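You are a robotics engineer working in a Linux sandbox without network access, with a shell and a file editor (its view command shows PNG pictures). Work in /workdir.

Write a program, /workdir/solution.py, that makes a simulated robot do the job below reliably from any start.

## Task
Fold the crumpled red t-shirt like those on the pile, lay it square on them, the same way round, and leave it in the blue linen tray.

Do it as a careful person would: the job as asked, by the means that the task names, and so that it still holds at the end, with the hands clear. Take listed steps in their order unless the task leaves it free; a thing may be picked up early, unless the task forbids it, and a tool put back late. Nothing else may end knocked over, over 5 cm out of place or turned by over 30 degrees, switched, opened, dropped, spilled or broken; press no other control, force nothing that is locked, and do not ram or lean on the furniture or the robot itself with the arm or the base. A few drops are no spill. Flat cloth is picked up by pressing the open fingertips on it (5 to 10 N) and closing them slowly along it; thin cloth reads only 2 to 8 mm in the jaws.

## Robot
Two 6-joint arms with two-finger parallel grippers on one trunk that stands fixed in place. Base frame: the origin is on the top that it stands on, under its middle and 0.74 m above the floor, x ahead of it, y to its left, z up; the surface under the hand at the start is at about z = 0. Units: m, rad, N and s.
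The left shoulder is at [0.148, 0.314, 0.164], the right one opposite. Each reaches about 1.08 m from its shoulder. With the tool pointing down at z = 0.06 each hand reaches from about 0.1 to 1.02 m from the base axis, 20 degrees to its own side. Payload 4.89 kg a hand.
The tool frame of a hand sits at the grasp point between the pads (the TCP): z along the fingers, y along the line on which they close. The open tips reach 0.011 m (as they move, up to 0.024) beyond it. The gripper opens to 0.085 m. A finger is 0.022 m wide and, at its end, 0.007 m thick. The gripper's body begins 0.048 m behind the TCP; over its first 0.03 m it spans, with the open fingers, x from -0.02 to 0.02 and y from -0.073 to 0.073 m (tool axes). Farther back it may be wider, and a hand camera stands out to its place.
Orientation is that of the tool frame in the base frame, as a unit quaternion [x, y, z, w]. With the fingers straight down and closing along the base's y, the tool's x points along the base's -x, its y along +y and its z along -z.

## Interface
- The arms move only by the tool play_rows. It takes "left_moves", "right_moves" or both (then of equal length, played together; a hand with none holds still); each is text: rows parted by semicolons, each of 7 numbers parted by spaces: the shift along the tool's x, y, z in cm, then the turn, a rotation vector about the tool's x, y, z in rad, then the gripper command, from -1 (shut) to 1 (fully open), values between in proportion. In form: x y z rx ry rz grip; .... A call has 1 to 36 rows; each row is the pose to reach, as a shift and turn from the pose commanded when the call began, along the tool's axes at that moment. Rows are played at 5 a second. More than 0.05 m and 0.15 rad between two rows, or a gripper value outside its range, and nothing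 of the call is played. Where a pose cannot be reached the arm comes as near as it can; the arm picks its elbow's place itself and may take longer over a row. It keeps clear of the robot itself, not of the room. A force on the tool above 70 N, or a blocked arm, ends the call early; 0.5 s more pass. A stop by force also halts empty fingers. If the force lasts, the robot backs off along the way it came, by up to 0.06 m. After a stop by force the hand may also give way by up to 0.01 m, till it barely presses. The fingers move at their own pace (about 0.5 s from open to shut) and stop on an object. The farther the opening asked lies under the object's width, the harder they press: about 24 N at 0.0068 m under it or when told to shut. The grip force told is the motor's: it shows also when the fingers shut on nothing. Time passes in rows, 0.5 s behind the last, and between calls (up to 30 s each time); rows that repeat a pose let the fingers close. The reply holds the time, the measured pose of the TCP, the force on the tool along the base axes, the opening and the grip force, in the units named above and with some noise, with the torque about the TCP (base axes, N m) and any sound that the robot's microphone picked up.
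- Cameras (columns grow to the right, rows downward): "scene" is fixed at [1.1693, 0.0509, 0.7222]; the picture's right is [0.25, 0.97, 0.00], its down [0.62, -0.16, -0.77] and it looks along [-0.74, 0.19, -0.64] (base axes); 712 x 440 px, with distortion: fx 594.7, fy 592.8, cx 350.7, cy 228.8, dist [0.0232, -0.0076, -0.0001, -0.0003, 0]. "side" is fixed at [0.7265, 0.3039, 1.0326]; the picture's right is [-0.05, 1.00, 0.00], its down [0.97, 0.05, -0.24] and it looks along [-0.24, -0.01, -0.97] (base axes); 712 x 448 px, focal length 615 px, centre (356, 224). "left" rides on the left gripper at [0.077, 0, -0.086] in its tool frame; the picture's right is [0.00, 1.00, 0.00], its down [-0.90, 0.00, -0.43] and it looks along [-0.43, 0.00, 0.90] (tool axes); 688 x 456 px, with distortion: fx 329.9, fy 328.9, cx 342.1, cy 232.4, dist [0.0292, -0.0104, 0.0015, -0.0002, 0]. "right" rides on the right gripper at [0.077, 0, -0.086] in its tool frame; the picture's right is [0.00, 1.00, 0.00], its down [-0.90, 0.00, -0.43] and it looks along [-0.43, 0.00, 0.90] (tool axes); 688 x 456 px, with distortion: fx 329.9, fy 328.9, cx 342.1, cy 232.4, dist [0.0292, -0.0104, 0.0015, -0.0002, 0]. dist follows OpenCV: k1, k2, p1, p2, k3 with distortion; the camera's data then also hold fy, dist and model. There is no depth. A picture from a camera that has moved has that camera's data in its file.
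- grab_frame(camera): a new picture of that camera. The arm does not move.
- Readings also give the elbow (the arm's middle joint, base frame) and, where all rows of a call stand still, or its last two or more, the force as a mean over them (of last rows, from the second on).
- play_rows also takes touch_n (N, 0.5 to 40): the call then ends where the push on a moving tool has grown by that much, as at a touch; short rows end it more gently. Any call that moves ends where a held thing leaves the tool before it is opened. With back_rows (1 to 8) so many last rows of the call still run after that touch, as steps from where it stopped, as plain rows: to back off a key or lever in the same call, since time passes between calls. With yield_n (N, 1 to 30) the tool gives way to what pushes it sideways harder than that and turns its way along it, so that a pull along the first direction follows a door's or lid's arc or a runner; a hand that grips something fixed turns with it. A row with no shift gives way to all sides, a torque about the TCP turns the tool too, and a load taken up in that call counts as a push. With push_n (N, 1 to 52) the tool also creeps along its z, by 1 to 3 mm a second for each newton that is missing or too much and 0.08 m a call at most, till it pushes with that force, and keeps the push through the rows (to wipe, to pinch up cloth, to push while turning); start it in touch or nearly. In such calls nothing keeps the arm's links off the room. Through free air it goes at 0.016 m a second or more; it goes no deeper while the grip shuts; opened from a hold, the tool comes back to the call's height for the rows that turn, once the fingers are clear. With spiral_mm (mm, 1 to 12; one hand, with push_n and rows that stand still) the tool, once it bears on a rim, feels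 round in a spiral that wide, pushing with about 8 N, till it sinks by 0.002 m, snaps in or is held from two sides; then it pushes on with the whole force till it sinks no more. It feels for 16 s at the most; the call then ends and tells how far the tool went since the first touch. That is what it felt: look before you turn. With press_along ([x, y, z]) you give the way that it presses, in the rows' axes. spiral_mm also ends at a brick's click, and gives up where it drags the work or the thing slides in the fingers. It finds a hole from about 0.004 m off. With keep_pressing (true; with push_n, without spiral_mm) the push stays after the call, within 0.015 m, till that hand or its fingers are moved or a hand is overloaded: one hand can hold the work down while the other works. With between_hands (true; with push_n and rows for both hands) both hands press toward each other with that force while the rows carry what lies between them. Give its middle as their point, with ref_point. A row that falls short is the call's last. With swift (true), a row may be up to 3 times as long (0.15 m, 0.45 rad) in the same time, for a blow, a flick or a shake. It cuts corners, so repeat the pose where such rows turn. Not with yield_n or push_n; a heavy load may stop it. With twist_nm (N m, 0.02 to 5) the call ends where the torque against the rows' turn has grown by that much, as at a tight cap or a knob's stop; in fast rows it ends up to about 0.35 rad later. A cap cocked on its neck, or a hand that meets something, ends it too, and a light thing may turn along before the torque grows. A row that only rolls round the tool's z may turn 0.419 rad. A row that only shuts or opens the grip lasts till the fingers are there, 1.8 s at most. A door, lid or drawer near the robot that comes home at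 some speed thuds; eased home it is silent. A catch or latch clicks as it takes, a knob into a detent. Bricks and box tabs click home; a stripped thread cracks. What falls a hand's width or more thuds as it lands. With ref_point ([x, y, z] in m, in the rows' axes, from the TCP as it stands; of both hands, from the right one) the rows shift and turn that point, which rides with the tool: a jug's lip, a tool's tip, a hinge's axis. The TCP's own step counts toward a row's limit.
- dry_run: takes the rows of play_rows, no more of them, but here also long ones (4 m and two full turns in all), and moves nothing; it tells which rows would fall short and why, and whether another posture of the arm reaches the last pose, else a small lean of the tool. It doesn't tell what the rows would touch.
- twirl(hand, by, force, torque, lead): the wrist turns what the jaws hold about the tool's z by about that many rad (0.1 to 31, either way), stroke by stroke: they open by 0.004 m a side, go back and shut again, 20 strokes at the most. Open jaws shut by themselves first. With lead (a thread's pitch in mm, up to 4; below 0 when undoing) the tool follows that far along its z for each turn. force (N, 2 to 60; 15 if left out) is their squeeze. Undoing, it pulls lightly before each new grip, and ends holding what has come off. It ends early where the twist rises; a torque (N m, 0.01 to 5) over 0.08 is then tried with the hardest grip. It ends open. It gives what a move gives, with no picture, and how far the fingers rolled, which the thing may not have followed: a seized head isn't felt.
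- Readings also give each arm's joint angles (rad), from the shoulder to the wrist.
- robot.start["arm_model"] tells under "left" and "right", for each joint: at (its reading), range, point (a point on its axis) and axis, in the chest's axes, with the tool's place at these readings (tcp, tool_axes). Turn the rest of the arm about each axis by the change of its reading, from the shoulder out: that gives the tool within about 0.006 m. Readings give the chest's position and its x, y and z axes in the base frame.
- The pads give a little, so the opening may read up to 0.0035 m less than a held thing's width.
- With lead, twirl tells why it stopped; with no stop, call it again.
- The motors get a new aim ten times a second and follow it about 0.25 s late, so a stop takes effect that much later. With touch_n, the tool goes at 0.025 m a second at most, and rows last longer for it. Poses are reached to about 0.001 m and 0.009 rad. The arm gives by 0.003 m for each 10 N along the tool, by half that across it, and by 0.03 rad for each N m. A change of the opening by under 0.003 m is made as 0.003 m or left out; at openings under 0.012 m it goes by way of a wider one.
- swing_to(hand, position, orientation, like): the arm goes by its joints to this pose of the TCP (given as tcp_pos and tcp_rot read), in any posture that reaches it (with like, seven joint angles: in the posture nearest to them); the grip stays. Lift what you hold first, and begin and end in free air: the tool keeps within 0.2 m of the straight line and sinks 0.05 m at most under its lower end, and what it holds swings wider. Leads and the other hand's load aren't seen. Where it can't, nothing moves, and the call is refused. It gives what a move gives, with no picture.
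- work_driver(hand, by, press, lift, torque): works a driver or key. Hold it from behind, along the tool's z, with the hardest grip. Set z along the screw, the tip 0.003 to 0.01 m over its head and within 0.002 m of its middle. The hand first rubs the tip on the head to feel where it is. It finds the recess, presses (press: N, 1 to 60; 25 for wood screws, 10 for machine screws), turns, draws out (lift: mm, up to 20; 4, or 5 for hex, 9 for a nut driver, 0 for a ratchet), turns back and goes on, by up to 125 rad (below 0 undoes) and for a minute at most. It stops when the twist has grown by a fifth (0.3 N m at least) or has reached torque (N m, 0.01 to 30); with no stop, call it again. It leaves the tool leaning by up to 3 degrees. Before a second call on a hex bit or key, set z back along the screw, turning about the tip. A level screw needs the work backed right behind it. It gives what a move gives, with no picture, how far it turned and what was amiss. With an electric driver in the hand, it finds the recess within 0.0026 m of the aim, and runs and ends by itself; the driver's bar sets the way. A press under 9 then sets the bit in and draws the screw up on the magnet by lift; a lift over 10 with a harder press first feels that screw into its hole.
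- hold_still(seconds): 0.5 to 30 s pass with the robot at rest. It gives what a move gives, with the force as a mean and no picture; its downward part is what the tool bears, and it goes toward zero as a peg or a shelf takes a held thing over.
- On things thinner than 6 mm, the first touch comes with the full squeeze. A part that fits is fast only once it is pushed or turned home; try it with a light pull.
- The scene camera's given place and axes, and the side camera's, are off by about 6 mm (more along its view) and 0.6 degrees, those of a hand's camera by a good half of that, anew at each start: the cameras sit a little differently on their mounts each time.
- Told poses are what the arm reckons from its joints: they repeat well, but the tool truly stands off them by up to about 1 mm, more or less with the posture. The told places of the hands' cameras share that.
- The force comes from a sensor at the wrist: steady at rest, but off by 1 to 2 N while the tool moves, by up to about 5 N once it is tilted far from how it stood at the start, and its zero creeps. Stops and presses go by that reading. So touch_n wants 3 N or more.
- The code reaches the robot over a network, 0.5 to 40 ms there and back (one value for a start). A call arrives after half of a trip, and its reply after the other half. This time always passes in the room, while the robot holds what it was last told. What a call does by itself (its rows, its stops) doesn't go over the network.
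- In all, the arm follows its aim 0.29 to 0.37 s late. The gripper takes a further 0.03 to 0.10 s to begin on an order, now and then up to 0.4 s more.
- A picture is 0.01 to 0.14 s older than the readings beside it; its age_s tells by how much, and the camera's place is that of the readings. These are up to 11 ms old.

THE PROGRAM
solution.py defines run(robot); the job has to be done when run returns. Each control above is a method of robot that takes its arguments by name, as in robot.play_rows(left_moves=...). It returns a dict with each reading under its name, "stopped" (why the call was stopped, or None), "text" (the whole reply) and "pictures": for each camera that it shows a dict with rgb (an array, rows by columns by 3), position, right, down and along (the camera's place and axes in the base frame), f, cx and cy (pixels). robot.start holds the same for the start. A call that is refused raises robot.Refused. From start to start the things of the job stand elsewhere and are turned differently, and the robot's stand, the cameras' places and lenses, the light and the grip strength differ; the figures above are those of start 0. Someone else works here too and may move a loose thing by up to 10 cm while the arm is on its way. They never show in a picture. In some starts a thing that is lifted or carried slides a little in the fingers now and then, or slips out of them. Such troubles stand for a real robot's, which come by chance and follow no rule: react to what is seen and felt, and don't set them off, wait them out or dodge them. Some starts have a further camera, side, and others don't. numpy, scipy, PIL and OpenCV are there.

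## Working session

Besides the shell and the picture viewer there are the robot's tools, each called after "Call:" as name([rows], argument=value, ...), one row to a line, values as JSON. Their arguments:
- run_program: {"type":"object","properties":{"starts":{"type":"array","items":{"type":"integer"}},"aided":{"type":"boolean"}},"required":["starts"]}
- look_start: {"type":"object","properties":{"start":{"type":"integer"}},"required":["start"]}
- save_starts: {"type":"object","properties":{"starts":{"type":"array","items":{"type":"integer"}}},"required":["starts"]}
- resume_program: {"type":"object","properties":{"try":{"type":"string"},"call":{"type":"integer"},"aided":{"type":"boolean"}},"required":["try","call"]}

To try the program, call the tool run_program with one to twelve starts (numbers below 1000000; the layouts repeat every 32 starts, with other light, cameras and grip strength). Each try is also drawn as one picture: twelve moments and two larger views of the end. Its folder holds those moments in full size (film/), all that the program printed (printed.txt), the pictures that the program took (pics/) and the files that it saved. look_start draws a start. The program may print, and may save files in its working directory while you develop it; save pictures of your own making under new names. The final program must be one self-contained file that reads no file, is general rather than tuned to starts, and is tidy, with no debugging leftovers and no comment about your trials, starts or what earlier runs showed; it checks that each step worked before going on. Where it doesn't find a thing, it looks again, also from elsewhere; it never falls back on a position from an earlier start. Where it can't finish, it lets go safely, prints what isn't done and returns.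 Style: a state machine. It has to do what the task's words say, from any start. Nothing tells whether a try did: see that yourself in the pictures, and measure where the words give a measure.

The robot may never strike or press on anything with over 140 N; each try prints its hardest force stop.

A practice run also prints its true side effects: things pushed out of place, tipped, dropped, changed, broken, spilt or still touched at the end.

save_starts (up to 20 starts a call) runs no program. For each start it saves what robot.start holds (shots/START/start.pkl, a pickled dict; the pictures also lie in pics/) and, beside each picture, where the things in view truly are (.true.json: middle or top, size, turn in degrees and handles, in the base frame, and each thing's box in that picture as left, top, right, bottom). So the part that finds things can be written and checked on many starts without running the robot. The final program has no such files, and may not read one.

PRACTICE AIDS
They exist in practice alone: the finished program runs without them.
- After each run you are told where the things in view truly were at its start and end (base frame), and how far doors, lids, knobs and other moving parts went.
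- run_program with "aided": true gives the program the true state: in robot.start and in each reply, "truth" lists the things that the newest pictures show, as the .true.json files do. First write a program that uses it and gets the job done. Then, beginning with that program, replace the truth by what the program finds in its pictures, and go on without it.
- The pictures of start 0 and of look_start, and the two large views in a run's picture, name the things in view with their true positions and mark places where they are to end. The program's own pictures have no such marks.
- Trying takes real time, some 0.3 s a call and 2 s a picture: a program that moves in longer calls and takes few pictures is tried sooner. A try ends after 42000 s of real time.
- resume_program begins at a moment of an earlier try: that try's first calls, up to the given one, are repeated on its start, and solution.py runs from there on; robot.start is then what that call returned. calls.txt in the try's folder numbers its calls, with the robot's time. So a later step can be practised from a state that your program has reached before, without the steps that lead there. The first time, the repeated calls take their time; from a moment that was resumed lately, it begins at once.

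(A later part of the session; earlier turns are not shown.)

View /workdir/view/o.jpg

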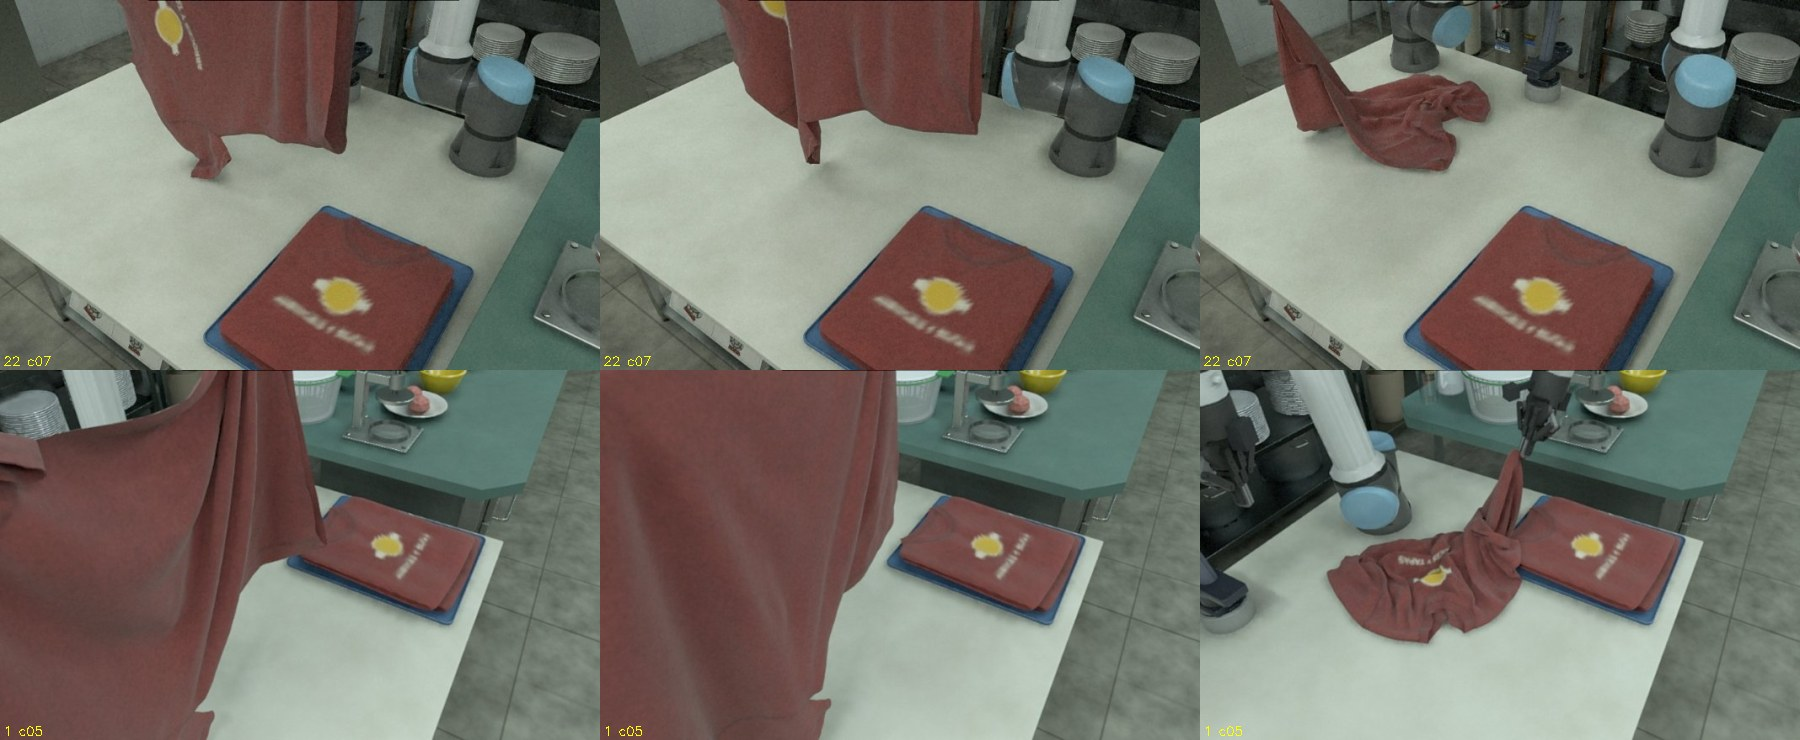

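```bash
cd /workdir; ls runs; for d in runs/006_* runs/005_* runs/007_*; do echo $d $(stat -c '%y' $d/s000_survey.pkl 2>/dev/null | cut -c12-19) $(stat -c '%y' $d/printed.txt | cut -c12-19) $(tail -1 $d/calls.txt); done; cat tools/rooms.py; ls sim sim/out | head -50
```

```text
003_start18
004_start13
004_start18
004_start8
005_start0
005_start1
005_start12
005_start13
005_start17
005_start18
005_start2
005_start25
005_start26
005_start3
005_start7
005_start8
006_start1
006_start13
006_start22
006_start4
007_start0
007_start1
007_start13
007_start22
runs/006_start1 21:03:01 21:03:00 5 4.6 s grab_frame
runs/006_start13 21:02:59 21:02:59 5 4.5 s grab_frame
runs/006_start22 21:03:00 21:03:00 5 4.2 s grab_frame
runs/006_start4 21:03:01 21:03:01 5 4.1 s grab_frame
runs/005_start0 18:40:35 19 38.9 s grab_frame
runs/005_start1 18:45:53 19 46.2 s grab_frame
runs/005_start12 18:32:40 15 27.6 s grab_frame
runs/005_start13 18:43:19 22 40.7 s grab_frame
runs/005_start17 18:29:05 13 21.2 s grab_frame
runs/005_start18 18:29:16 13 24.9 s grab_frame
runs/005_start2 18:36:26 19 33.0 s grab_frame
runs/005_start25 18:33:36 13 27.0 s grab_frame
runs/005_start26 18:22:36 13 25.8 s grab_frame
runs/005_start3 18:45:38 19 46.6 s grab_frame
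runs/005_start7 18:26:08 13 25.3 s grab_frame
runs/005_start8 18:46:06 22 46.1 s grab_frame
runs/007_start0 21:04:50 21:04:49 106 213.4 s grab_frame
runs/007_start1 21:04:49 21:04:49 106 206.7 s grab_frame
runs/007_start13 21:04:48 21:04:47 100 183.9 s grab_frame
runs/007_start22 21:04:47 21:04:47 106 205.3 s grab_frame
import pickle,json,glob,math,numpy as np,cv2,sys
def load(f='/workdir/final.py'):
    g={}; exec(compile(open(f).read(),f,'exec'),g); return g
class Rb:
    class Refused(Exception): pass
def job_for(g,st):
    rg=np.random.default_rng(st); base=pickle.load(open(f'/workdir/shots/{st%32}/start.pkl','rb'))
    th=sum([json.load(open(x))['things'] for x in glob.glob(f'/workdir/shots/{st%32}/pics/*.true.json')],[])
    p=max([x for x in th if x['name']=='folded staff t-shirt'],key=lambda x:x['centre'][2]); F=g['Frame']
    r=Rb(); r.start=base; j=g['Job'](r); T=F([0,0],-math.pi/4 if p['yaw']<70 else 0.); u,w=T.local(p['centre'][:2])
    far=u+rg.uniform(0.215,0.27); far=max(far,0.77) if p['yaw']>70 else far; left=w+rg.uniform(0.175,0.19)
    j.room.table=T.moved([far-0.465,left-0.59]); j.room.table_half=np.array([0.465,0.59]); j.room.tray=j.home=j.pile=F(p['centre'][:2],math.radians(p['yaw']-90)); return j
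def px(p): p=np.asarray(p); return np.stack([(0.85-p[...,1])*220,(0.95-p[...,0])*220],-1).round().astype(np.int32)
def draw(g,j,tag=''):
    im=np.full((270,350,3),90,np.uint8); r=j.room
    cv2.fillPoly(im,[px(r.table.world(g['box'](r.table_half)))],(230,230,230)); cv2.fillPoly(im,[px(r.tray.world(g['box'](g['TRAY_HALF'])))],(200,120,60))
    for c,rad in(((0,0),.05),((.06,.42),.075),((.06,-.42),.075)): cv2.circle(im,tuple(map(int,px(c))),int(rad*220),(0,0,0),-1)
    cv2.putText(im,tag,(3,14),0,0.45,(0,255,255),1); return im
def show(ims,cols=4):
    ims=ims+[ims[0]*0]*(-len(ims)%cols); cv2.imwrite('/workdir/view/o.jpg',np.vstack([np.hstack(ims[i:i+cols]) for i in range(0,len(ims),cols)]))
sim:
cloth.py
go.py
heaps
jit.py
many.sh
out
t1.py
t2.py
t3.py
t4.py
t5.py
world.py

sim/out:
0
1
13
2
22
3
4
```

```bash
cd /workdir; for s in 0 13; do echo == $s; grep -v "truth\|cloth area" runs/007_start$s/log.txt | cut -c1-175 | awk 'NR>12' | grep -B3 -A1 "TROUBLE\|as_laid\|touch_n" | cut -c8- | head -70; done
```

```text
== 0
t= 36.4 #21   play  | [0.811, 0.375, 0.294] F[-0.5, 0.1, -0.1] g0.0035 | [0.372, 0.002, 0.027] F[-1.5, -1.1, 6.8] g0.043
t= 42.9 #23   play push_n | [0.811, 0.375, 0.294] F[-0.3, 0.2, -0.3] g0.0035 | [0.372, 0.002, 0.03] F[-0.1, 0.7, 6.6] g0.0066
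t= 46.0 #24   play  | [0.476, 0.304, 0.641] F[-0.3, -1.3, 0.3] g0.0035 | [0.472, -0.302, 0.64] F[-1.0, -0.2, -0.4] g0.0035
t= 50.5 #26   play touch_n | [0.476, 0.386, 0.641] F[-0.4, -3.9, 0.5] g0.0035 | [0.472, -0.386, 0.64] F[-1.3, 2.2, -0.1] g0.0032 STOP stopped in row 10 (left hand): the
t= 50.5 #27 STATE lay_open

t= 59.3 #30 STATE assess
t= 62.7 #31   play  | [0.55, 0.126, 0.578] F[-0.6, -0.6, 0.0] g0.0851 | [0.551, -0.324, 0.578] F[-0.3, -0.4, 0.4] g0.0851
t= 62.7 #33   doubled iou 0.740
t= 62.7 #33   as_laid {}
t= 62.7 #33 STATE pull_out

t= 88.1 #43   play  | [0.812, 0.374, 0.294] F[-0.4, -0.1, -0.2] g0.0035 | [0.402, -0.023, 0.025] F[-0.3, -0.6, 1.3] g0.043
t= 90.6 #45   play push_n | [0.812, 0.374, 0.294] F[-0.4, -0.1, -0.2] g0.0035 | [0.403, -0.022, 0.026] F[0.0, 0.6, 7.8] g0.0056
t= 93.7 #46   play  | [0.476, 0.302, 0.642] F[-0.3, -0.7, 0.2] g0.0032 | [0.476, -0.301, 0.639] F[-1.2, -0.5, -0.5] g0.0049
t= 98.9 #48   play touch_n | [0.474, 0.399, 0.642] F[-0.5, -3.1, 0.1] g0.0032 | [0.475, -0.399, 0.642] F[-1.1, 1.9, -0.7] g0.0049 STOP stopped in row 11 (left hand): th
t= 98.9 #49 STATE lay_open

t=107.9 #52 STATE assess
t=111.6 #53   play  | [0.35, 0.001, 0.578] F[-0.3, -0.1, -0.1] g0.0851 | [0.351, -0.451, 0.58] F[-0.3, 0.1, 0.3] g0.0851
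t=111.6 #55   doubled iou 0.870
t=111.6 #55   as_laid {('hem', 1): [0.764, -0.38], ('sleeve', 1): [0.278, -0.452], ('sleeve', -1): [0.265, 0.187]}
t=111.6 #55 STATE spread
t=118.3 #56   play  | [0.288, -0.442, 0.026] F[-0.5, -0.8, 10.1] g0.043 | [0.758, -0.382, 0.027] F[-1.4, -0.7, 7.8] g0.043
t=124.7 #57   play push_n | [0.289, -0.442, 0.028] F[1.0, -1.0, 8.5] g0.0046 | [0.758, -0.382, 0.029] F[-0.9, 1.7, 7.8] g0.0073
t=128.7 #58   play  | [0.471, 0.224, 0.674] F[-0.2, -1.3, -0.3] g0.0046 | [0.471, -0.235, 0.676] F[-1.4, -0.4, -0.7] g0.0028
t=132.1 #60   play touch_n | [0.472, 0.279, 0.674] F[-0.3, -5.2, -0.2] g0.0046 | [0.471, -0.291, 0.676] F[-1.5, 2.8, -0.5] g0.0028 STOP stopped in row 6 (left hand): th
t=137.6 #62   play  | [0.266, 0.139, 0.3] F[-0.3, -0.9, 0.2] g0.0038 | [0.07, -0.334, 0.257] F[-1.4, 1.1, -0.2] g0.0028
 right hand out of reach, approached as far as the arm can: row 22 (row 22: the arm would meet the robot's body; short by 0.041 m and 0.07 rad)
t=137.6 #63 TROUBLE spread an arm fell short
t=137.6 #63 STATE recover

t=172.4 #84   play  | [0.811, 0.375, 0.29] F[-0.9, -0.6, -0.5] g0.0049 | [0.46, 0.13, 0.027] F[-0.5, -0.9, 1.8] g0.0427
t=178.8 #86   play push_n | [0.811, 0.375, 0.29] F[-1.0, -0.4, -0.2] g0.0049 | [0.461, 0.131, 0.027] F[1.3, 0.6, 6.8] g0.0038
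t=182.1 #87   play  | [0.474, 0.239, 0.642] F[-0.2, -0.6, 0.2] g0.0046 | [0.477, -0.238, 0.638] F[-0.8, -0.2, -0.6] g0.0038
t=187.1 #89   play touch_n | [0.474, 0.334, 0.641] F[-0.1, -4.0, -0.2] g0.0046 | [0.478, -0.334, 0.64] F[-1.0, 2.7, 0.2] g0.0038 STOP stopped in row 12 (left hand): the
t=188.7 #91   play  | [0.468, 0.15, 0.718] F[-0.5, -1.8, 0.4] g0.0046 | [0.467, -0.151, 0.718] F[-2.9, -0.4, -0.1] g0.0038

t=203.1 #100   play  | [0.341, -0.062, 0.027] F[-0.2, -0.2, 5.2] g0.0437 | [0.725, -0.487, 0.293] F[-0.6, -0.4, -0.2] g0.0035
t=205.8 #102   play push_n | [0.342, -0.062, 0.029] F[1.7, 0.3, 6.7] g0.0066 | [0.725, -0.487, 0.292] F[-0.3, -0.4, -0.6] g0.0035
t=209.1 #103   play  | [0.473, 0.302, 0.638] F[-0.4, -1.7, -0.4] g0.0063 | [0.474, -0.301, 0.641] F[-0.9, 0.2, -0.6] g0.0038
t=213.4 #105   play touch_n | [0.473, 0.378, 0.638] F[0.1, -4.6, -0.2] g0.0063 | [0.473, -0.377, 0.638] F[-1.0, 2.8, -0.1] g0.0038 STOP stopped in row 9 (left hand): th
t=213.4 #106 END
== 13
t= 31.4 #21   play  | [0.724, 0.461, 0.291] F[-0.4, -0.6, -0.7] g0.0036 | [0.456, 0.119, 0.025] F[-0.1, -0.4, 1.7] g0.0429
t= 33.9 #23   play push_n | [0.724, 0.461, 0.291] F[-0.4, -0.7, -0.7] g0.0036 | [0.456, 0.119, 0.027] F[-1.2, -1.0, 8.4] g0.0026
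t= 37.1 #24   play  | [0.473, 0.241, 0.64] F[-0.6, -0.5, -1.6] g0.0033 | [0.472, -0.242, 0.638] F[-0.6, 0.6, -1.8] g0.0026
t= 42.7 #26   play touch_n | [0.474, 0.35, 0.64] F[-1.0, -3.2, -1.6] g0.0033 | [0.473, -0.351, 0.639] F[-0.1, 3.2, -1.1] g0.0026 STOP stopped in row 12 (left hand): the
t= 44.2 #28   play  | [0.468, 0.15, 0.717] F[-0.4, -0.8, -2.0] g0.0033 | [0.467, -0.15, 0.717] F[-0.6, 0.0, -2.3] g0.0026

t= 59.6 #37   play  | [0.421, 0.064, 0.025] F[0.3, -0.2, 1.7] g0.0422 | [0.727, -0.46, 0.292] F[0.0, 0.8, -0.6] g0.0023
t= 62.6 #39   play push_n | [0.421, 0.064, 0.027] F[0.0, -0.1, 7.6] g0.0036 | [0.727, -0.46, 0.292] F[0.1, 0.8, -0.4] g0.0023
t= 65.7 #40   play  | [0.47, 0.316, 0.638] F[-0.1, -1.2, -1.6] g0.0036 | [0.473, -0.316, 0.641] F[0.6, 0.7, -1.5] g0.0023
t= 70.2 #42   play touch_n | [0.469, 0.409, 0.638] F[-0.7, -4.0, -1.3] g0.0036 | [0.473, -0.41, 0.638] F[-0.2, 4.2, -1.6] g0.0023
t= 70.2 #43 STATE lay_open

t= 82.7 #47   play  | [0.374, 0.278, 0.578] F[0.5, -1.0, -0.7] g0.0851 | [0.376, -0.176, 0.578] F[0.7, -0.3, 0.7] g0.0851
t= 82.7 #49   match (0.227,-0.115,41.1) iou 0.643
t= 82.7 #49   doubled iou 0.907
t= 82.7 #49   as_laid {('hem', 1): [0.341, -0.396], ('sleeve', 1): [0.122, 0.02], ('sleeve', -1): [0.734, 0.24]}
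t= 82.7 #49 STATE spread

t=104.1 #59   play  | [0.726, 0.461, 0.294] F[0.2, -0.7, -0.3] g0.0026 | [0.392, -0.02, 0.026] F[0.1, 0.5, 3.4] g0.0429
t=110.5 #61   play push_n | [0.726, 0.461, 0.294] F[0.2, -0.6, -0.2] g0.0026 | [0.392, -0.02, 0.027] F[1.9, 0.5, 6.0] g0.005
t=113.6 #62   play  | [0.474, 0.308, 0.641] F[-0.1, -0.7, -1.8] g0.0026 | [0.478, -0.307, 0.639] F[-0.6, 0.7, -2.1] g0.0026
t=118.1 #64   play touch_n | [0.474, 0.393, 0.64] F[-0.3, -4.1, -1.4] g0.0026 | [0.479, -0.393, 0.641] F[0.1, 3.2, -1.4] g0.0026 STOP stopped in row 11 (right hand): th
t=118.1 #65 STATE lay_open
t=121.6 #66   play  | [-0.093, 0.041, 0.525] F[5.4, -5.4, -2.7] g0.0026 | [0.266, -0.654, 0.519] F[-1.5, 6.7, -2.5] g0.0033
 left hand out of reach, approached as far as the arm can: row 12 (row 12: the arm would meet the robot's body; short by 0.016 m and 0.017 rad)
t=121.6 #67 TROUBLE lay_open an arm fell short
t=121.6 #67 STATE recover

t=160.6 #88   play  | [0.724, 0.462, 0.293] F[-0.2, -0.8, -0.7] g0.004 | [0.408, 0.136, 0.027] F[-0.2, -0.6, 4.5] g0.0429
t=166.9 #90   play push_n | [0.724, 0.462, 0.293] F[0.1, -0.8, -0.9] g0.004 | [0.409, 0.136, 0.029] F[0.8, -0.1, 7.1] g0.0073
t=170.1 #91   play  | [0.474, 0.25, 0.64] F[-0.1, -1.2, -1.9] g0.004 | [0.474, -0.248, 0.64] F[0.5, 0.5, -1.9] g0.0063
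t=173.5 #93   play touch_n | [0.474, 0.306, 0.639] F[-0.4, -3.8, -1.6] g0.004 | [0.474, -0.305, 0.64] F[0.1, 3.4, -1.5] g0.0063 STOP stopped in row 8 (right hand): the 
t=174.8 #95   play  | [0.468, 0.15, 0.719] F[-0.9, -1.2, -2.1] g0.004 | [0.467, -0.151, 0.718] F[-0.4, -0.1, -2.6] g0.0063
```

```bash
cd /workdir; sed -n 1,200p sim/world.py | cut -c1-260; cat sim/go.py | cut -c1-240; cat sim/many.sh
```

```text
"""Stand-in for the robot and the room, on the quick cloth model."""
import sys, os, json, pickle, math, glob, time, numpy as np, cv2
from scipy.spatial.transform import Rotation as Rot, Slerp
import cloth as C
from cloth import X,V,W,PIN,PT,NOC,UV,tri,K,BOX,CNT,CYL,FH
ns={}; exec(open('/workdir/exp/base.py').read(),ns); arm,apart,tipf=ns['arm'],ns['apart'],ns['tip']
H=('left','right'); CAM=np.array([[0,1,0],[-0.9027,0,-0.4303],[-0.4303,0,0.9027]]).T
RED=(150,72,74)
def texture(front):
    t=np.zeros((700,760,3),np.uint8); t[:]=RED; P=lambda x,y:(int(380+x*1000),int(y*1000))
    if front:
        cv2.rectangle(t,P(-.055,.478),P(.055,.498),(215,220,205),-1); cv2.circle(t,P(0,.488),38,(215,220,205),-1); cv2.circle(t,P(0,.488),32,(215,190,75),-1)
        for x in np.arange(-.092,.09,.0125): cv2.rectangle(t,P(x,.417),P(x+.007,.433),(200,190,180),-1)
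        cv2.ellipse(t,P(0,.675),(73,90),0,180,360,(125,60,62),3)
    for s in(-1,1): cv2.line(t,P(s*.242,.412),P(s*.2,.618),(115,62,64),2)
    return t
TEX=[texture(0),texture(1)]
def boxtris(c,ax,h,n=1):
    out=[]; g=np.linspace(-1,1,n+1)
    for a in range(3):
        b,d=(a+1)%3,(a+2)%3
        for s in(-1,1):
            p=lambda i,j:c+ax[a]*h[a]*s+ax[b]*h[b]*g[i]+ax[d]*h[d]*g[j]
            for i in range(n):
                for j in range(n): out+=[[p(i,j),p(i+1,j),p(i+1,j+1)],[p(i,j),p(i+1,j+1),p(i,j+1)]]
    return np.array(out)
def axes(a): return np.array([[math.cos(a),math.sin(a),0],[-math.sin(a),math.cos(a),0],[0,0,1]])
class World:
    class Refused(Exception): pass
    def __init__(s,st,out=None,slip=0.0):
        s.rg=rg=np.random.default_rng(st); s.st=st; s.out=out; s.slip=slip; s.notes=[]; s.frames=[]; s.t=0.0; s.npic=0; s.asleep=0
        base=pickle.load(open(f'/workdir/shots/{st%32}/start.pkl','rb'))
        th=sum([json.load(open(g))['things'] for g in glob.glob(f'/workdir/shots/{st%32}/pics/*.true.json')],[])
        p=max([x for x in th if x['name']=='folded staff t-shirt'],key=lambda x:x['centre'][2]); heap=[x for x in th if x['name']=='red staff t-shirt'][0]['centre']
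        s.pile=np.array(p['centre'][:2]+[0.]); s.pa=axes(math.radians(p['yaw']-90)); A=s.ta=axes(-math.pi/4 if p['yaw']<70 else 0.)
        u,w,_=A@s.pile; far=u+rg.uniform(0.215,0.27); far=max(far,0.79) if p['yaw']>70 else far; left=w+rg.uniform(0.175,0.19)
        s.boxes=[(A[0]*(far-0.465)+A[1]*(left-0.59)+[0,0,-0.02],A,np.array([0.465,0.59,0.02]),(222,230,220),14),(s.pile+[0,0,0.0045],s.pa,np.array([0.195,0.16,0.0045]),(85,120,170),3),
                 (s.pile+s.pa[0]*0.015+[0,0,0.025],s.pa,np.array([0.171,0.143,0.018]),RED,3),(np.array([0,0,-0.84]),np.eye(3),np.array([3,3,0.1]),(130,135,128),16),
                 (A[0]*(far-0.275-0.6)+A[1]*(left+0.35)+[0,0,0.1],A,np.array([0.6,0.35,0.02]),(100,140,130),8)]
        for k,(c,ax,h,_,_) in enumerate(s.boxes): BOX[k,0,:3]=c; BOX[k,1:3,:3]=ax[:2]; BOX[k,3,:3]=h
        CNT[3]=len(s.boxes); CYL[:3]=[[0.06,0.42,0.24,0.075],[0.06,-0.42,0.24,0.075],[0,0,0.3,0.035]]
        T=[boxtris(c,ax,h,n) for c,ax,h,_,n in s.boxes]; s.col=np.vstack([np.tile(b[3],(len(t),1)) for b,t in zip(s.boxes,T)]); s.static=np.vstack(T)
        o=np.array([[-.143,.303],[.143,.303],[.143,.64],[.073,.675],[0,.66],[-.073,.675],[-.143,.64]]); s.puv=np.array([[[0,.45],o[k],o[(k+1)%7]] for k in range(7)])
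        s.ptri=s.pile+(0.489-s.puv[...,1:])*s.pa[0]+s.puv[...,:1]*s.pa[1]+[0,0,0.0435]
        s.cams={k:{a:b for a,b in v.items() if a!='rgb'}|{'shape':v['rgb'].shape[:2]} for k,v in base['pictures'].items()}
        s.err={k:(rg.normal(0,0.002 if k in H else 0.0035,3),Rot.from_rotvec(rg.normal(0,0.0035 if k in H else 0.006,3))) for k in s.cams}
        s.gain=rg.uniform(0.7,1.1)*rg.uniform(0.94,1.06,3)
        s.p={h:np.array(base[h+'_tcp_pos'],float) for h in H}; s.R={h:Rot.from_quat(base[h+'_tcp_rot']) for h in H}
        s.gap={h:0.085 for h in H}; s.g={h:1.0 for h in H}; s.hold={h:None for h in H}; s.F={h:np.zeros(3) for h in H}; s.base=base; s.home=s.pile.copy()
        s.crumple(heap); s.start=dict(base,**s.reply(None)); s.start['pictures']={c:s.picture(c) for c in s.cams}
    def crumple(s,at):
        f=f'/workdir/sim/heaps/{s.st}.npy'; rg=s.rg; PIN[:]=-1; W[:]=1; NOC[:]=0; V[:]=0; C.XR[:]=9
        if os.path.exists(f): X[:]=np.load(f); return
        rg=np.random.default_rng(s.st+999); a=rg.uniform(0,6.28); q=(UV-[0,0.34])@axes(a)[:2,:2]; n=CNT[3]; keep=BOX[0].copy(); BOX[0,3,:2]=5; CNT[3]=1; cy=CYL.copy(); CYL[:]=9
        X[:,0]=0.5+0.03*np.sin(q[:,0]*14+a); X[:,1]=q[:,0]*0.95; X[:,2]=q[:,1]+0.5; i=np.argmin(np.linalg.norm(q-[rg.uniform(-.15,.15),rg.uniform(.1,.3)],axis=1)); PIN[i]=2; W[i]=0; PT[i]=X[i]
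        d=C.PAR[2]; C.PAR[2]=5
        for k in range(120): K['step'](10)
        for k in range(400):
            PT[i,2]-=0.004; PT[i,:2]+=0.002*np.array([math.cos(k*0.06+a),math.sin(k*0.05)]); K['step'](10)
            if PT[i,2]<0.13: break
        PIN[:]=-1; W[:]=1
        for k in range(100): K['step'](10)
        X[:,:2]+=np.array(at[:2])-(X[:,:2].min(0)+X[:,:2].max(0))/2; C.PAR[2]=d; CNT[3]=n; BOX[0]=keep; CYL[:]=cy; V[:]=0
        for k in range(60): K['step'](10)
        os.makedirs('/workdir/sim/heaps',exist_ok=True); np.save(f,X)
    def note(s,m):
        if not s.notes or s.notes[-1][1][:14]!=m[:14]: s.notes.append((round(s.t,1),m))
    def render(s,pos,M,f,cx,cy,shape,own=None):
        if getattr(s,'dirty',0): s.static=np.vstack([boxtris(c,ax,h,n) for c,ax,h,_,n in s.boxes]); s.dirty=False
        h,w=shape; parts=[X[tri,:3],s.ptri,s.static]; col=[np.tile(RED,(len(tri)+7,1)),s.col]
        ang=np.linspace(0,2*math.pi,9); ring=np.cos(ang)[:,None]*M[:,0]+np.sin(ang)[:,None]*M[:,1]
        for k in (H if own!='none' else ()):
            S=arm(k,s.p[k],s.R[k])[0][:-3]; S=S[:-9] if own==k else S
            T=np.array([[[q[:3],q[:3]+ring[j]*q[3],q[:3]+ring[j+1]*q[3]] for j in range(8)] for q in S]).reshape(-1,3,3); parts.append(T); col.append(np.tile((150,155,155),(len(T),1)))
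            A=s.R[k].as_matrix().T; tp=tipf(s.gap[k]/0.0425-1)
            for sg in(-1,1):
                for c,hh in(([0,sg*(s.gap[k]/2+0.0035),tp-0.019],[0.011,0.0035,0.019]),([0,sg*(s.gap[k]/2+0.012),tp-0.045],[0.012,0.009,0.02])):
                    parts.append(boxtris(s.p[k]+np.array(c)@A,A,hh)); col.append(np.tile((35,36,36),(12,1)))
        parts.append(boxtris(np.array([-0.03,0,0.4]),np.eye(3),[0.015,0.015,0.4],3)); col.append(np.tile((60,65,80),(108,1)))
        T=np.vstack(parts); col=np.vstack(col).astype('f4'); q=(T-pos)@M; z=np.where(q[...,2]>0.012,1/np.maximum(q[...,2],1e-6),-1); n=len(T)
        C.RT[:n,:,0]=np.clip(q[...,0]*z*f+cx,-1e5,1e5); C.RT[:n,:,1]=np.clip(q[...,1]*z*f+cy,-1e5,1e5); C.RT[:n,:,2]=z; C.ZB[:]=0; C.ID[:]=n-1; K['raster'](n,w,h)
        I=C.ID[:h,:w]; B=C.BA[:h,:w,:3]; N=np.cross(T[:,1]-T[:,0],T[:,2]-T[:,0]); N/=np.linalg.norm(N,axis=1)[:,None]+1e-12; face=(N*(pos-T[:,0])).sum(1)>0; N[~face]*=-1
        im=col[I]; m=I<len(tri)+7; uv=(np.vstack([UV[tri],s.puv])[I[m]]*B[m][...,None]).sum(1); face[len(tri):]=True
        r,c=np.clip((uv[:,1]*1000).astype(int),0,699),np.clip((uv[:,0]*1000+380).astype(int),0,759)
        im[m]=np.where(face[I[m]][:,None],TEX[1][r,c],TEX[0][r,c]); im*=(0.68+0.32*N@[0.2,0.15,0.97])[I][...,None]
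        d=1/np.maximum(C.ZB[:h,:w],0.2); im*=(1-np.clip((d-cv2.GaussianBlur(d,(0,0),3))*40,0,0.3))[...,None]
        return im
    def picture(s,c):
        k=dict(s.cams[c]); shape=k.pop('shape')
        if c in H: M=s.R[c].as_matrix()@CAM; pos=s.p[c]+s.R[c].apply([0.077,0,-0.086])
        else: M=np.array([k['right'],k['down'],k['along']]).T; pos=np.array(k['position'])
        k.update(position=pos.tolist(),right=M[:,0].tolist(),down=M[:,1].tolist(),along=M[:,2].tolist(),fy=k['f'],dist=np.zeros(5))
        e,r=s.err[c]; im=s.render(pos+M@e,M@r.as_matrix(),k['f'],k['cx'],k['cy'],shape,c)
        k['rgb']=np.clip(cv2.GaussianBlur(im*s.gain,(0,0),0.7)+s.rg.normal(0,2,im.shape),0,255).astype(np.uint8); return k
    def film(s,tag=''):
        if s.out is None: return
        t=np.array([0.45,0.08,0.15]); pos=t+s.ta[0]*1.1+s.ta[1]*-0.55+[0,0,1.0]; al=(t-pos)/np.linalg.norm(t-pos); rt=np.cross(al,[0,0,1]); rt/=np.linalg.norm(rt)
        im=s.render(pos,np.stack([rt,np.cross(al,rt),al],1),400,175,135,(250,350)).clip(0,255).astype(np.uint8)
        cv2.putText(im,f'{s.t:.1f} {tag}',(3,12),0,0.42,(255,255,0),1); s.frames.append(im)
    def top(s,c=None,f=560):
        c=np.array([0.45,0.08,0]) if c is None else c
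        im=s.render(c+[0,0,1.6],np.array([[0,-1,0],[-1,0,0],[0,0,-1.]]).T,f,175,125,(250,350),'none').clip(0,255).astype(np.uint8)
        return im
    def grab_frame(s,camera):
        if camera not in s.cams: raise s.Refused('no such camera')
        s.npic+=1; return {'pictures':{camera:s.picture(camera)},'stopped':None}
    def reply(s,stop,text=''):
        o={'stopped':stop,'text':text,'clock':round(s.t,1),'pictures':{}}
        for h in H:
            o[h+'_tcp_pos']=s.p[h].round(4).tolist(); o[h+'_tcp_rot']=s.R[h].as_quat().round(4).tolist(); o[h+'_force']=(s.F[h]+s.rg.normal(0,0.4,3)).round(1).tolist(); o[h+'_finger_gap']=round(s.gap[h],4)
        return o
    def ground(s,p):
        for c,ax,h,_,_ in s.boxes[2::-1]:
            if (np.abs(ax[:2]@(p-c))<h[:2]).all(): return c[2]+h[2]
        return -0.74
    def drop(s,h):
        m=PIN==H.index(h); PIN[m]=-1; W[m]=1; s.hold[h]=None; s.free=s.t
    def shove(s):
        for h in H:
            tp=tipf(s.gap[h]/0.0425-1); t=s.p[h]+s.R[h].apply([0,0,tp])
            if t[2]<0.009 and s.gap[h]>0.07:
                q=s.pa[:2]@(t-s.pile); e=np.array([0.206,0.171])-np.abs(q)
                if (e>0).all():
                    a=e.argmin(); d=-np.sign(q[a])*e[a]*s.pa[a]
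                    if e[a]>0.012: s.note('HIT tray from above'); continue
                    on=(np.abs((X[:,:3]-s.pile)@s.pa[:2].T)<[0.2,0.165]).all(1)&(X[:,2]>0.008)
                    if on.mean()>0.7: on[:]=True
                    X[on,:3]+=d; s.pile=s.pile+d; s.ptri=s.ptri+d; s.dirty=True
                    for k in(1,2): s.boxes[k]=(s.boxes[k][0]+d,*s.boxes[k][1:]); BOX[k,0,:3]+=d
    def tick(s,ms=20):
        s.t+=ms/1000; lost=False; s.shove()
        for k,h in enumerate(H):
            want=(s.g[h]+1)*0.0425; old=s.gap[h]; s.gap[h]=float(np.clip(want,old-0.17*ms/1000,old+0.17*ms/1000)); tp=tipf(s.gap[h]/0.0425-1); M=s.R[h].as_matrix()
            if s.hold[h] is None and s.gap[h]<old-1e-5 and want<0.004 and old>0.012:
                q=(X[:,:3]-s.p[h])@M; m=np.flatnonzero((np.abs(q[:,0])<0.017)&(np.abs(q[:,1])<old/2+0.006)&(q[:,2]>-0.03)&(q[:,2]<tp+0.009)&(PIN<0))
                if len(m):
                    a=q[m].copy(); b=a.copy(); b[:,1]*=0.08; b[:,2]=np.minimum(a[:,2]+0.024-tp,0.024)-np.clip(old/2-np.abs(a[:,1]),0,1)*0.9-0.002
                    s.hold[h]=(m,a,b,old); PIN[m]=k; W[m]=0
            if s.hold[h] is not None:
                m,a,b,g0=s.hold[h]; s.gap[h]=max(s.gap[h],0.003)
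                if s.gap[h]>old+1e-5 and s.gap[h]>0.012: s.drop(h)
                elif np.linalg.norm(s.F[h])>25 and s.p[h][2]>0.1 or (s.p[h][2]>0.15 and s.rg.random()<s.slip*ms/1000): s.drop(h); lost=True; s.note(f'slip {h} {np.linalg.norm(s.F[h]):.0f} N')
                else:
                    f=min(1,(g0-s.gap[h])/(g0-0.003)); PT[m,:3]=(a+(b-a)*f)@M.T+s.p[h]; PT[m,2]=np.maximum(PT[m,2],s.ground(s.p[h])+0.002)
        P=X[PIN>=0,:3]; NOC[:]=0
        if len(P): NOC[:]=np.linalg.norm(X[:,None,:3]-P[None],axis=2).min(1)<0.012
        moving=len(P) and np.abs(PT[PIN>=0]-X[PIN>=0]).max()>2e-5
        s.asleep=0 if moving or np.sort(np.abs(V).max(1))[-8]>0.012 or getattr(s,'free',0)>s.t-0.3 else s.asleep+1
        if s.asleep<10:
            FH[:]=0; K['step'](ms); s.busy=getattr(s,'busy',0)+ms/1000
            for k,h in enumerate(H): s.F[h]+=0.3*(-FH[k,:3]*(0.16/C.N)/C.DT/(ms/1000)*-1-s.F[h])
        return lost
    def check(s,h,p,R):
        S,sl,q=arm(h,p,R)
        if sl<0 or abs(q['q6'])>3.05 or q['q3']>2.86 or q['s5']<0.17 or q['r']<0.15: s.note(f"unreach {h} {np.round(p,2)} {sl:.3f} "+' '.join(f'{a}={b:.2f}' for a,b in q.items()))
        body=S[S[:,3]>0.029][8:]
        for i,(c,ax,hh,_,_) in enumerate(s.boxes):
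            d=(np.linalg.norm(np.maximum(np.abs((body[:,:3]-c)@ax.T)-hh,0),axis=1)-body[:,3]).min()
            if d<0: s.note(f'HIT box{i} {h} {d:.3f} at {np.round(p,2)}')
        d=np.hypot(S[:,0]+0.1*S[:,2],S[:,1])-S[:,3]-0.03
        if d.min()<0: s.note(f'HIT mast {h} {d.min():.3f}')
        t=p+R.apply([0,0,0.022])
        if t[2]<s.ground(t)-0.008 and s.g[h]<0.9: s.note(f'HIT tips {h} {t[2]-s.ground(t):.3f}')
        return S
    def hold_still(s,seconds):
        for k in range(int(seconds/0.02)): s.tick()
        return s.reply(None)
    def play_rows(s,left_moves=None,right_moves=None,swift=False,touch_n=None,push_n=None,**kw):
        path={}
        if push_n:
            for h,m in zip(H,(left_moves,right_moves)):
                if m: z=s.R[h].apply([0,0,1]); t=s.p[h]+0.022*z; s.p[h]=s.p[h]+z*(s.ground(t)+0.001-t[2])/z[2]
        for h,m in zip(H,(left_moves,right_moves)):
            if not m: continue
            r=np.array([[float(x) for x in l.split()] for l in m.split(';')]); P=np.vstack([s.p[h],s.p[h]+s.R[h].apply(r[:,:3]/100)]); R=s.R[h]*Rot.from_rotvec(np.vstack([[0,0,0],r[:,3:6]])); f=3 if swift else 1
            if len(r)>36 or np.linalg.norm(np.diff(P,axis=0),axis=1).max()>0.05*f or (R[:-1].inv()*R[1:]).magnitude().max()>0.15*f or np.abs(r[:,6]).max()>1: raise s.Refused('rows')
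            path[h]=(P,R,r[:,6]); n=len(r)
        for k in range(1,n+1):
            d=apart(*[s.check(h,*((path[h][0][k],path[h][1][k]) if h in path else (s.p[h],s.R[h]))) for h in H])
            if d<0: s.note(f'HIT arms {d:.3f}')
        dur=np.full(n,0.2)
        if touch_n: dur=np.maximum(dur,np.max([np.linalg.norm(np.diff(P,axis=0),axis=1) for P,_,_ in path.values()],0)/0.025)
        ts=np.r_[0,np.cumsum(dur)]; sl={h:Slerp(ts,path[h][1]) for h in path}; end=ts[-1]; t=0; stop=None; F0={h:s.F[h].copy() for h in H}; kern=np.linspace(0.1,0.46,10)
        while t<end+0.5:
            t+=0.02; tt=np.clip(t-kern,0,end)
            for h,(P,R,g) in path.items():
                s.p[h]=np.array([np.interp(tt,ts,P[:,j]).mean() for j in range(3)]); s.R[h]=sl[h](tt.mean().clip(0,ts[-1]))
                s.g[h]=g[min(n-1,max(0,int(np.searchsorted(ts,min(max(t-0.08,0),end)))-1))]
            if s.tick() and not stop: stop='the held thing left the tool'; end=min(end,t)
            if touch_n and not stop and any(np.linalg.norm(s.F[h]-F0[h])>touch_n for h in path): stop='touch'; end=min(end,t)
            if s.out and s.t-getattr(s,'shot',-9)>getattr(s,'every',2.0): s.shot=s.t; s.film(getattr(s,'tag',''))
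        return s.reply(stop)
    def verdict(s):
        q=(X[:,:3]-s.pile)@s.pa.T; lo,hi=q.min(0),q.max(0); e=np.r_[-0.186-lo[0],hi[0]-0.186,-0.143-lo[1],hi[1]-0.143]*100
        m=np.zeros((500,500),np.uint8)
        for t in (q[tri,:2]*500+250).round().astype('i4'): cv2.fillConvexPoly(m,t,1)
        fill=m.sum()/250000/np.prod((hi-lo)[:2]); neck=q[np.argmin(np.linalg.norm(UV-[0,0.66],axis=1))]
        d=np.argmin(np.linalg.norm(UV[tri].mean(1)-[0,0.49],axis=1)); up=np.cross(q[tri[d,1]]-q[tri[d,0]],q[tri[d,2]]-q[tri[d,0]])[2]>0
        ok=np.abs(e).max()<2.5 and abs(e[0]+e[1])<2.5 and abs(e[2]+e[3])<2.5 and fill>0.87 and up and neck[0]<-0.14 and abs(neck[1])<0.03 and hi[2]<0.1
        ok=ok and np.linalg.norm(s.pile-s.home)<0.05
import sys,shutil,os,time; from world import *
st=int(sys.argv[1]); opt=eval('dict('+','.join(sys.argv[2:])+')'); d=f'/workdir/sim/out/{st}'; shutil.rmtree(d,ignore_errors=True); os.makedirs(d)
g={}; exec(compile(open('/workdir/devsol.py').read(),'/workdir/devsol.py','exec'),g); g['_Log'].dir=d; g['DEV'].update(opt)
w=World(st,out=1,slip=opt.get('slip',0))
if opt.get('flat'):
    x,y,a,f=opt['flat']; q=np.c_[UV[:,1]-0.34,UV[:,0]*f]@axes(math.radians(a))[:2,:2]; X[:,:2]=q+[x,y]; X[:,2]=0.003; V[:]=0
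w.every=opt.get('every',5); t=time.time(); g['run'](w)
w.frames.append(w.top(w.pile,800)); w.save(d+'/film.jpg',6)
print(st,f'{time.time()-t:.0f}s t={w.t:.0f}',w.verdict(),w.notes[:5]); print('  ',' '.join(l.split('STATE')[1].strip() if 'STATE' in l else '['+l.split('TROUBLE')[1].strip()+']' for l in open(d+'/log.txt') if 'STATE' in l or 'TROUBLE' in l)
#!/bin/sh
# many.sh "opts" starts...
cd /workdir/sim; o=$1; shift; export OMP_NUM_THREADS=1 OPENBLAS_NUM_THREADS=1
printf '%s\n' "$@" | xargs -P2 -I{} sh -c "python3 go.py {} $o > /tmp/o{} 2>&1"; for s in "$@"; do cut -c1-700 /tmp/o$s; done
```

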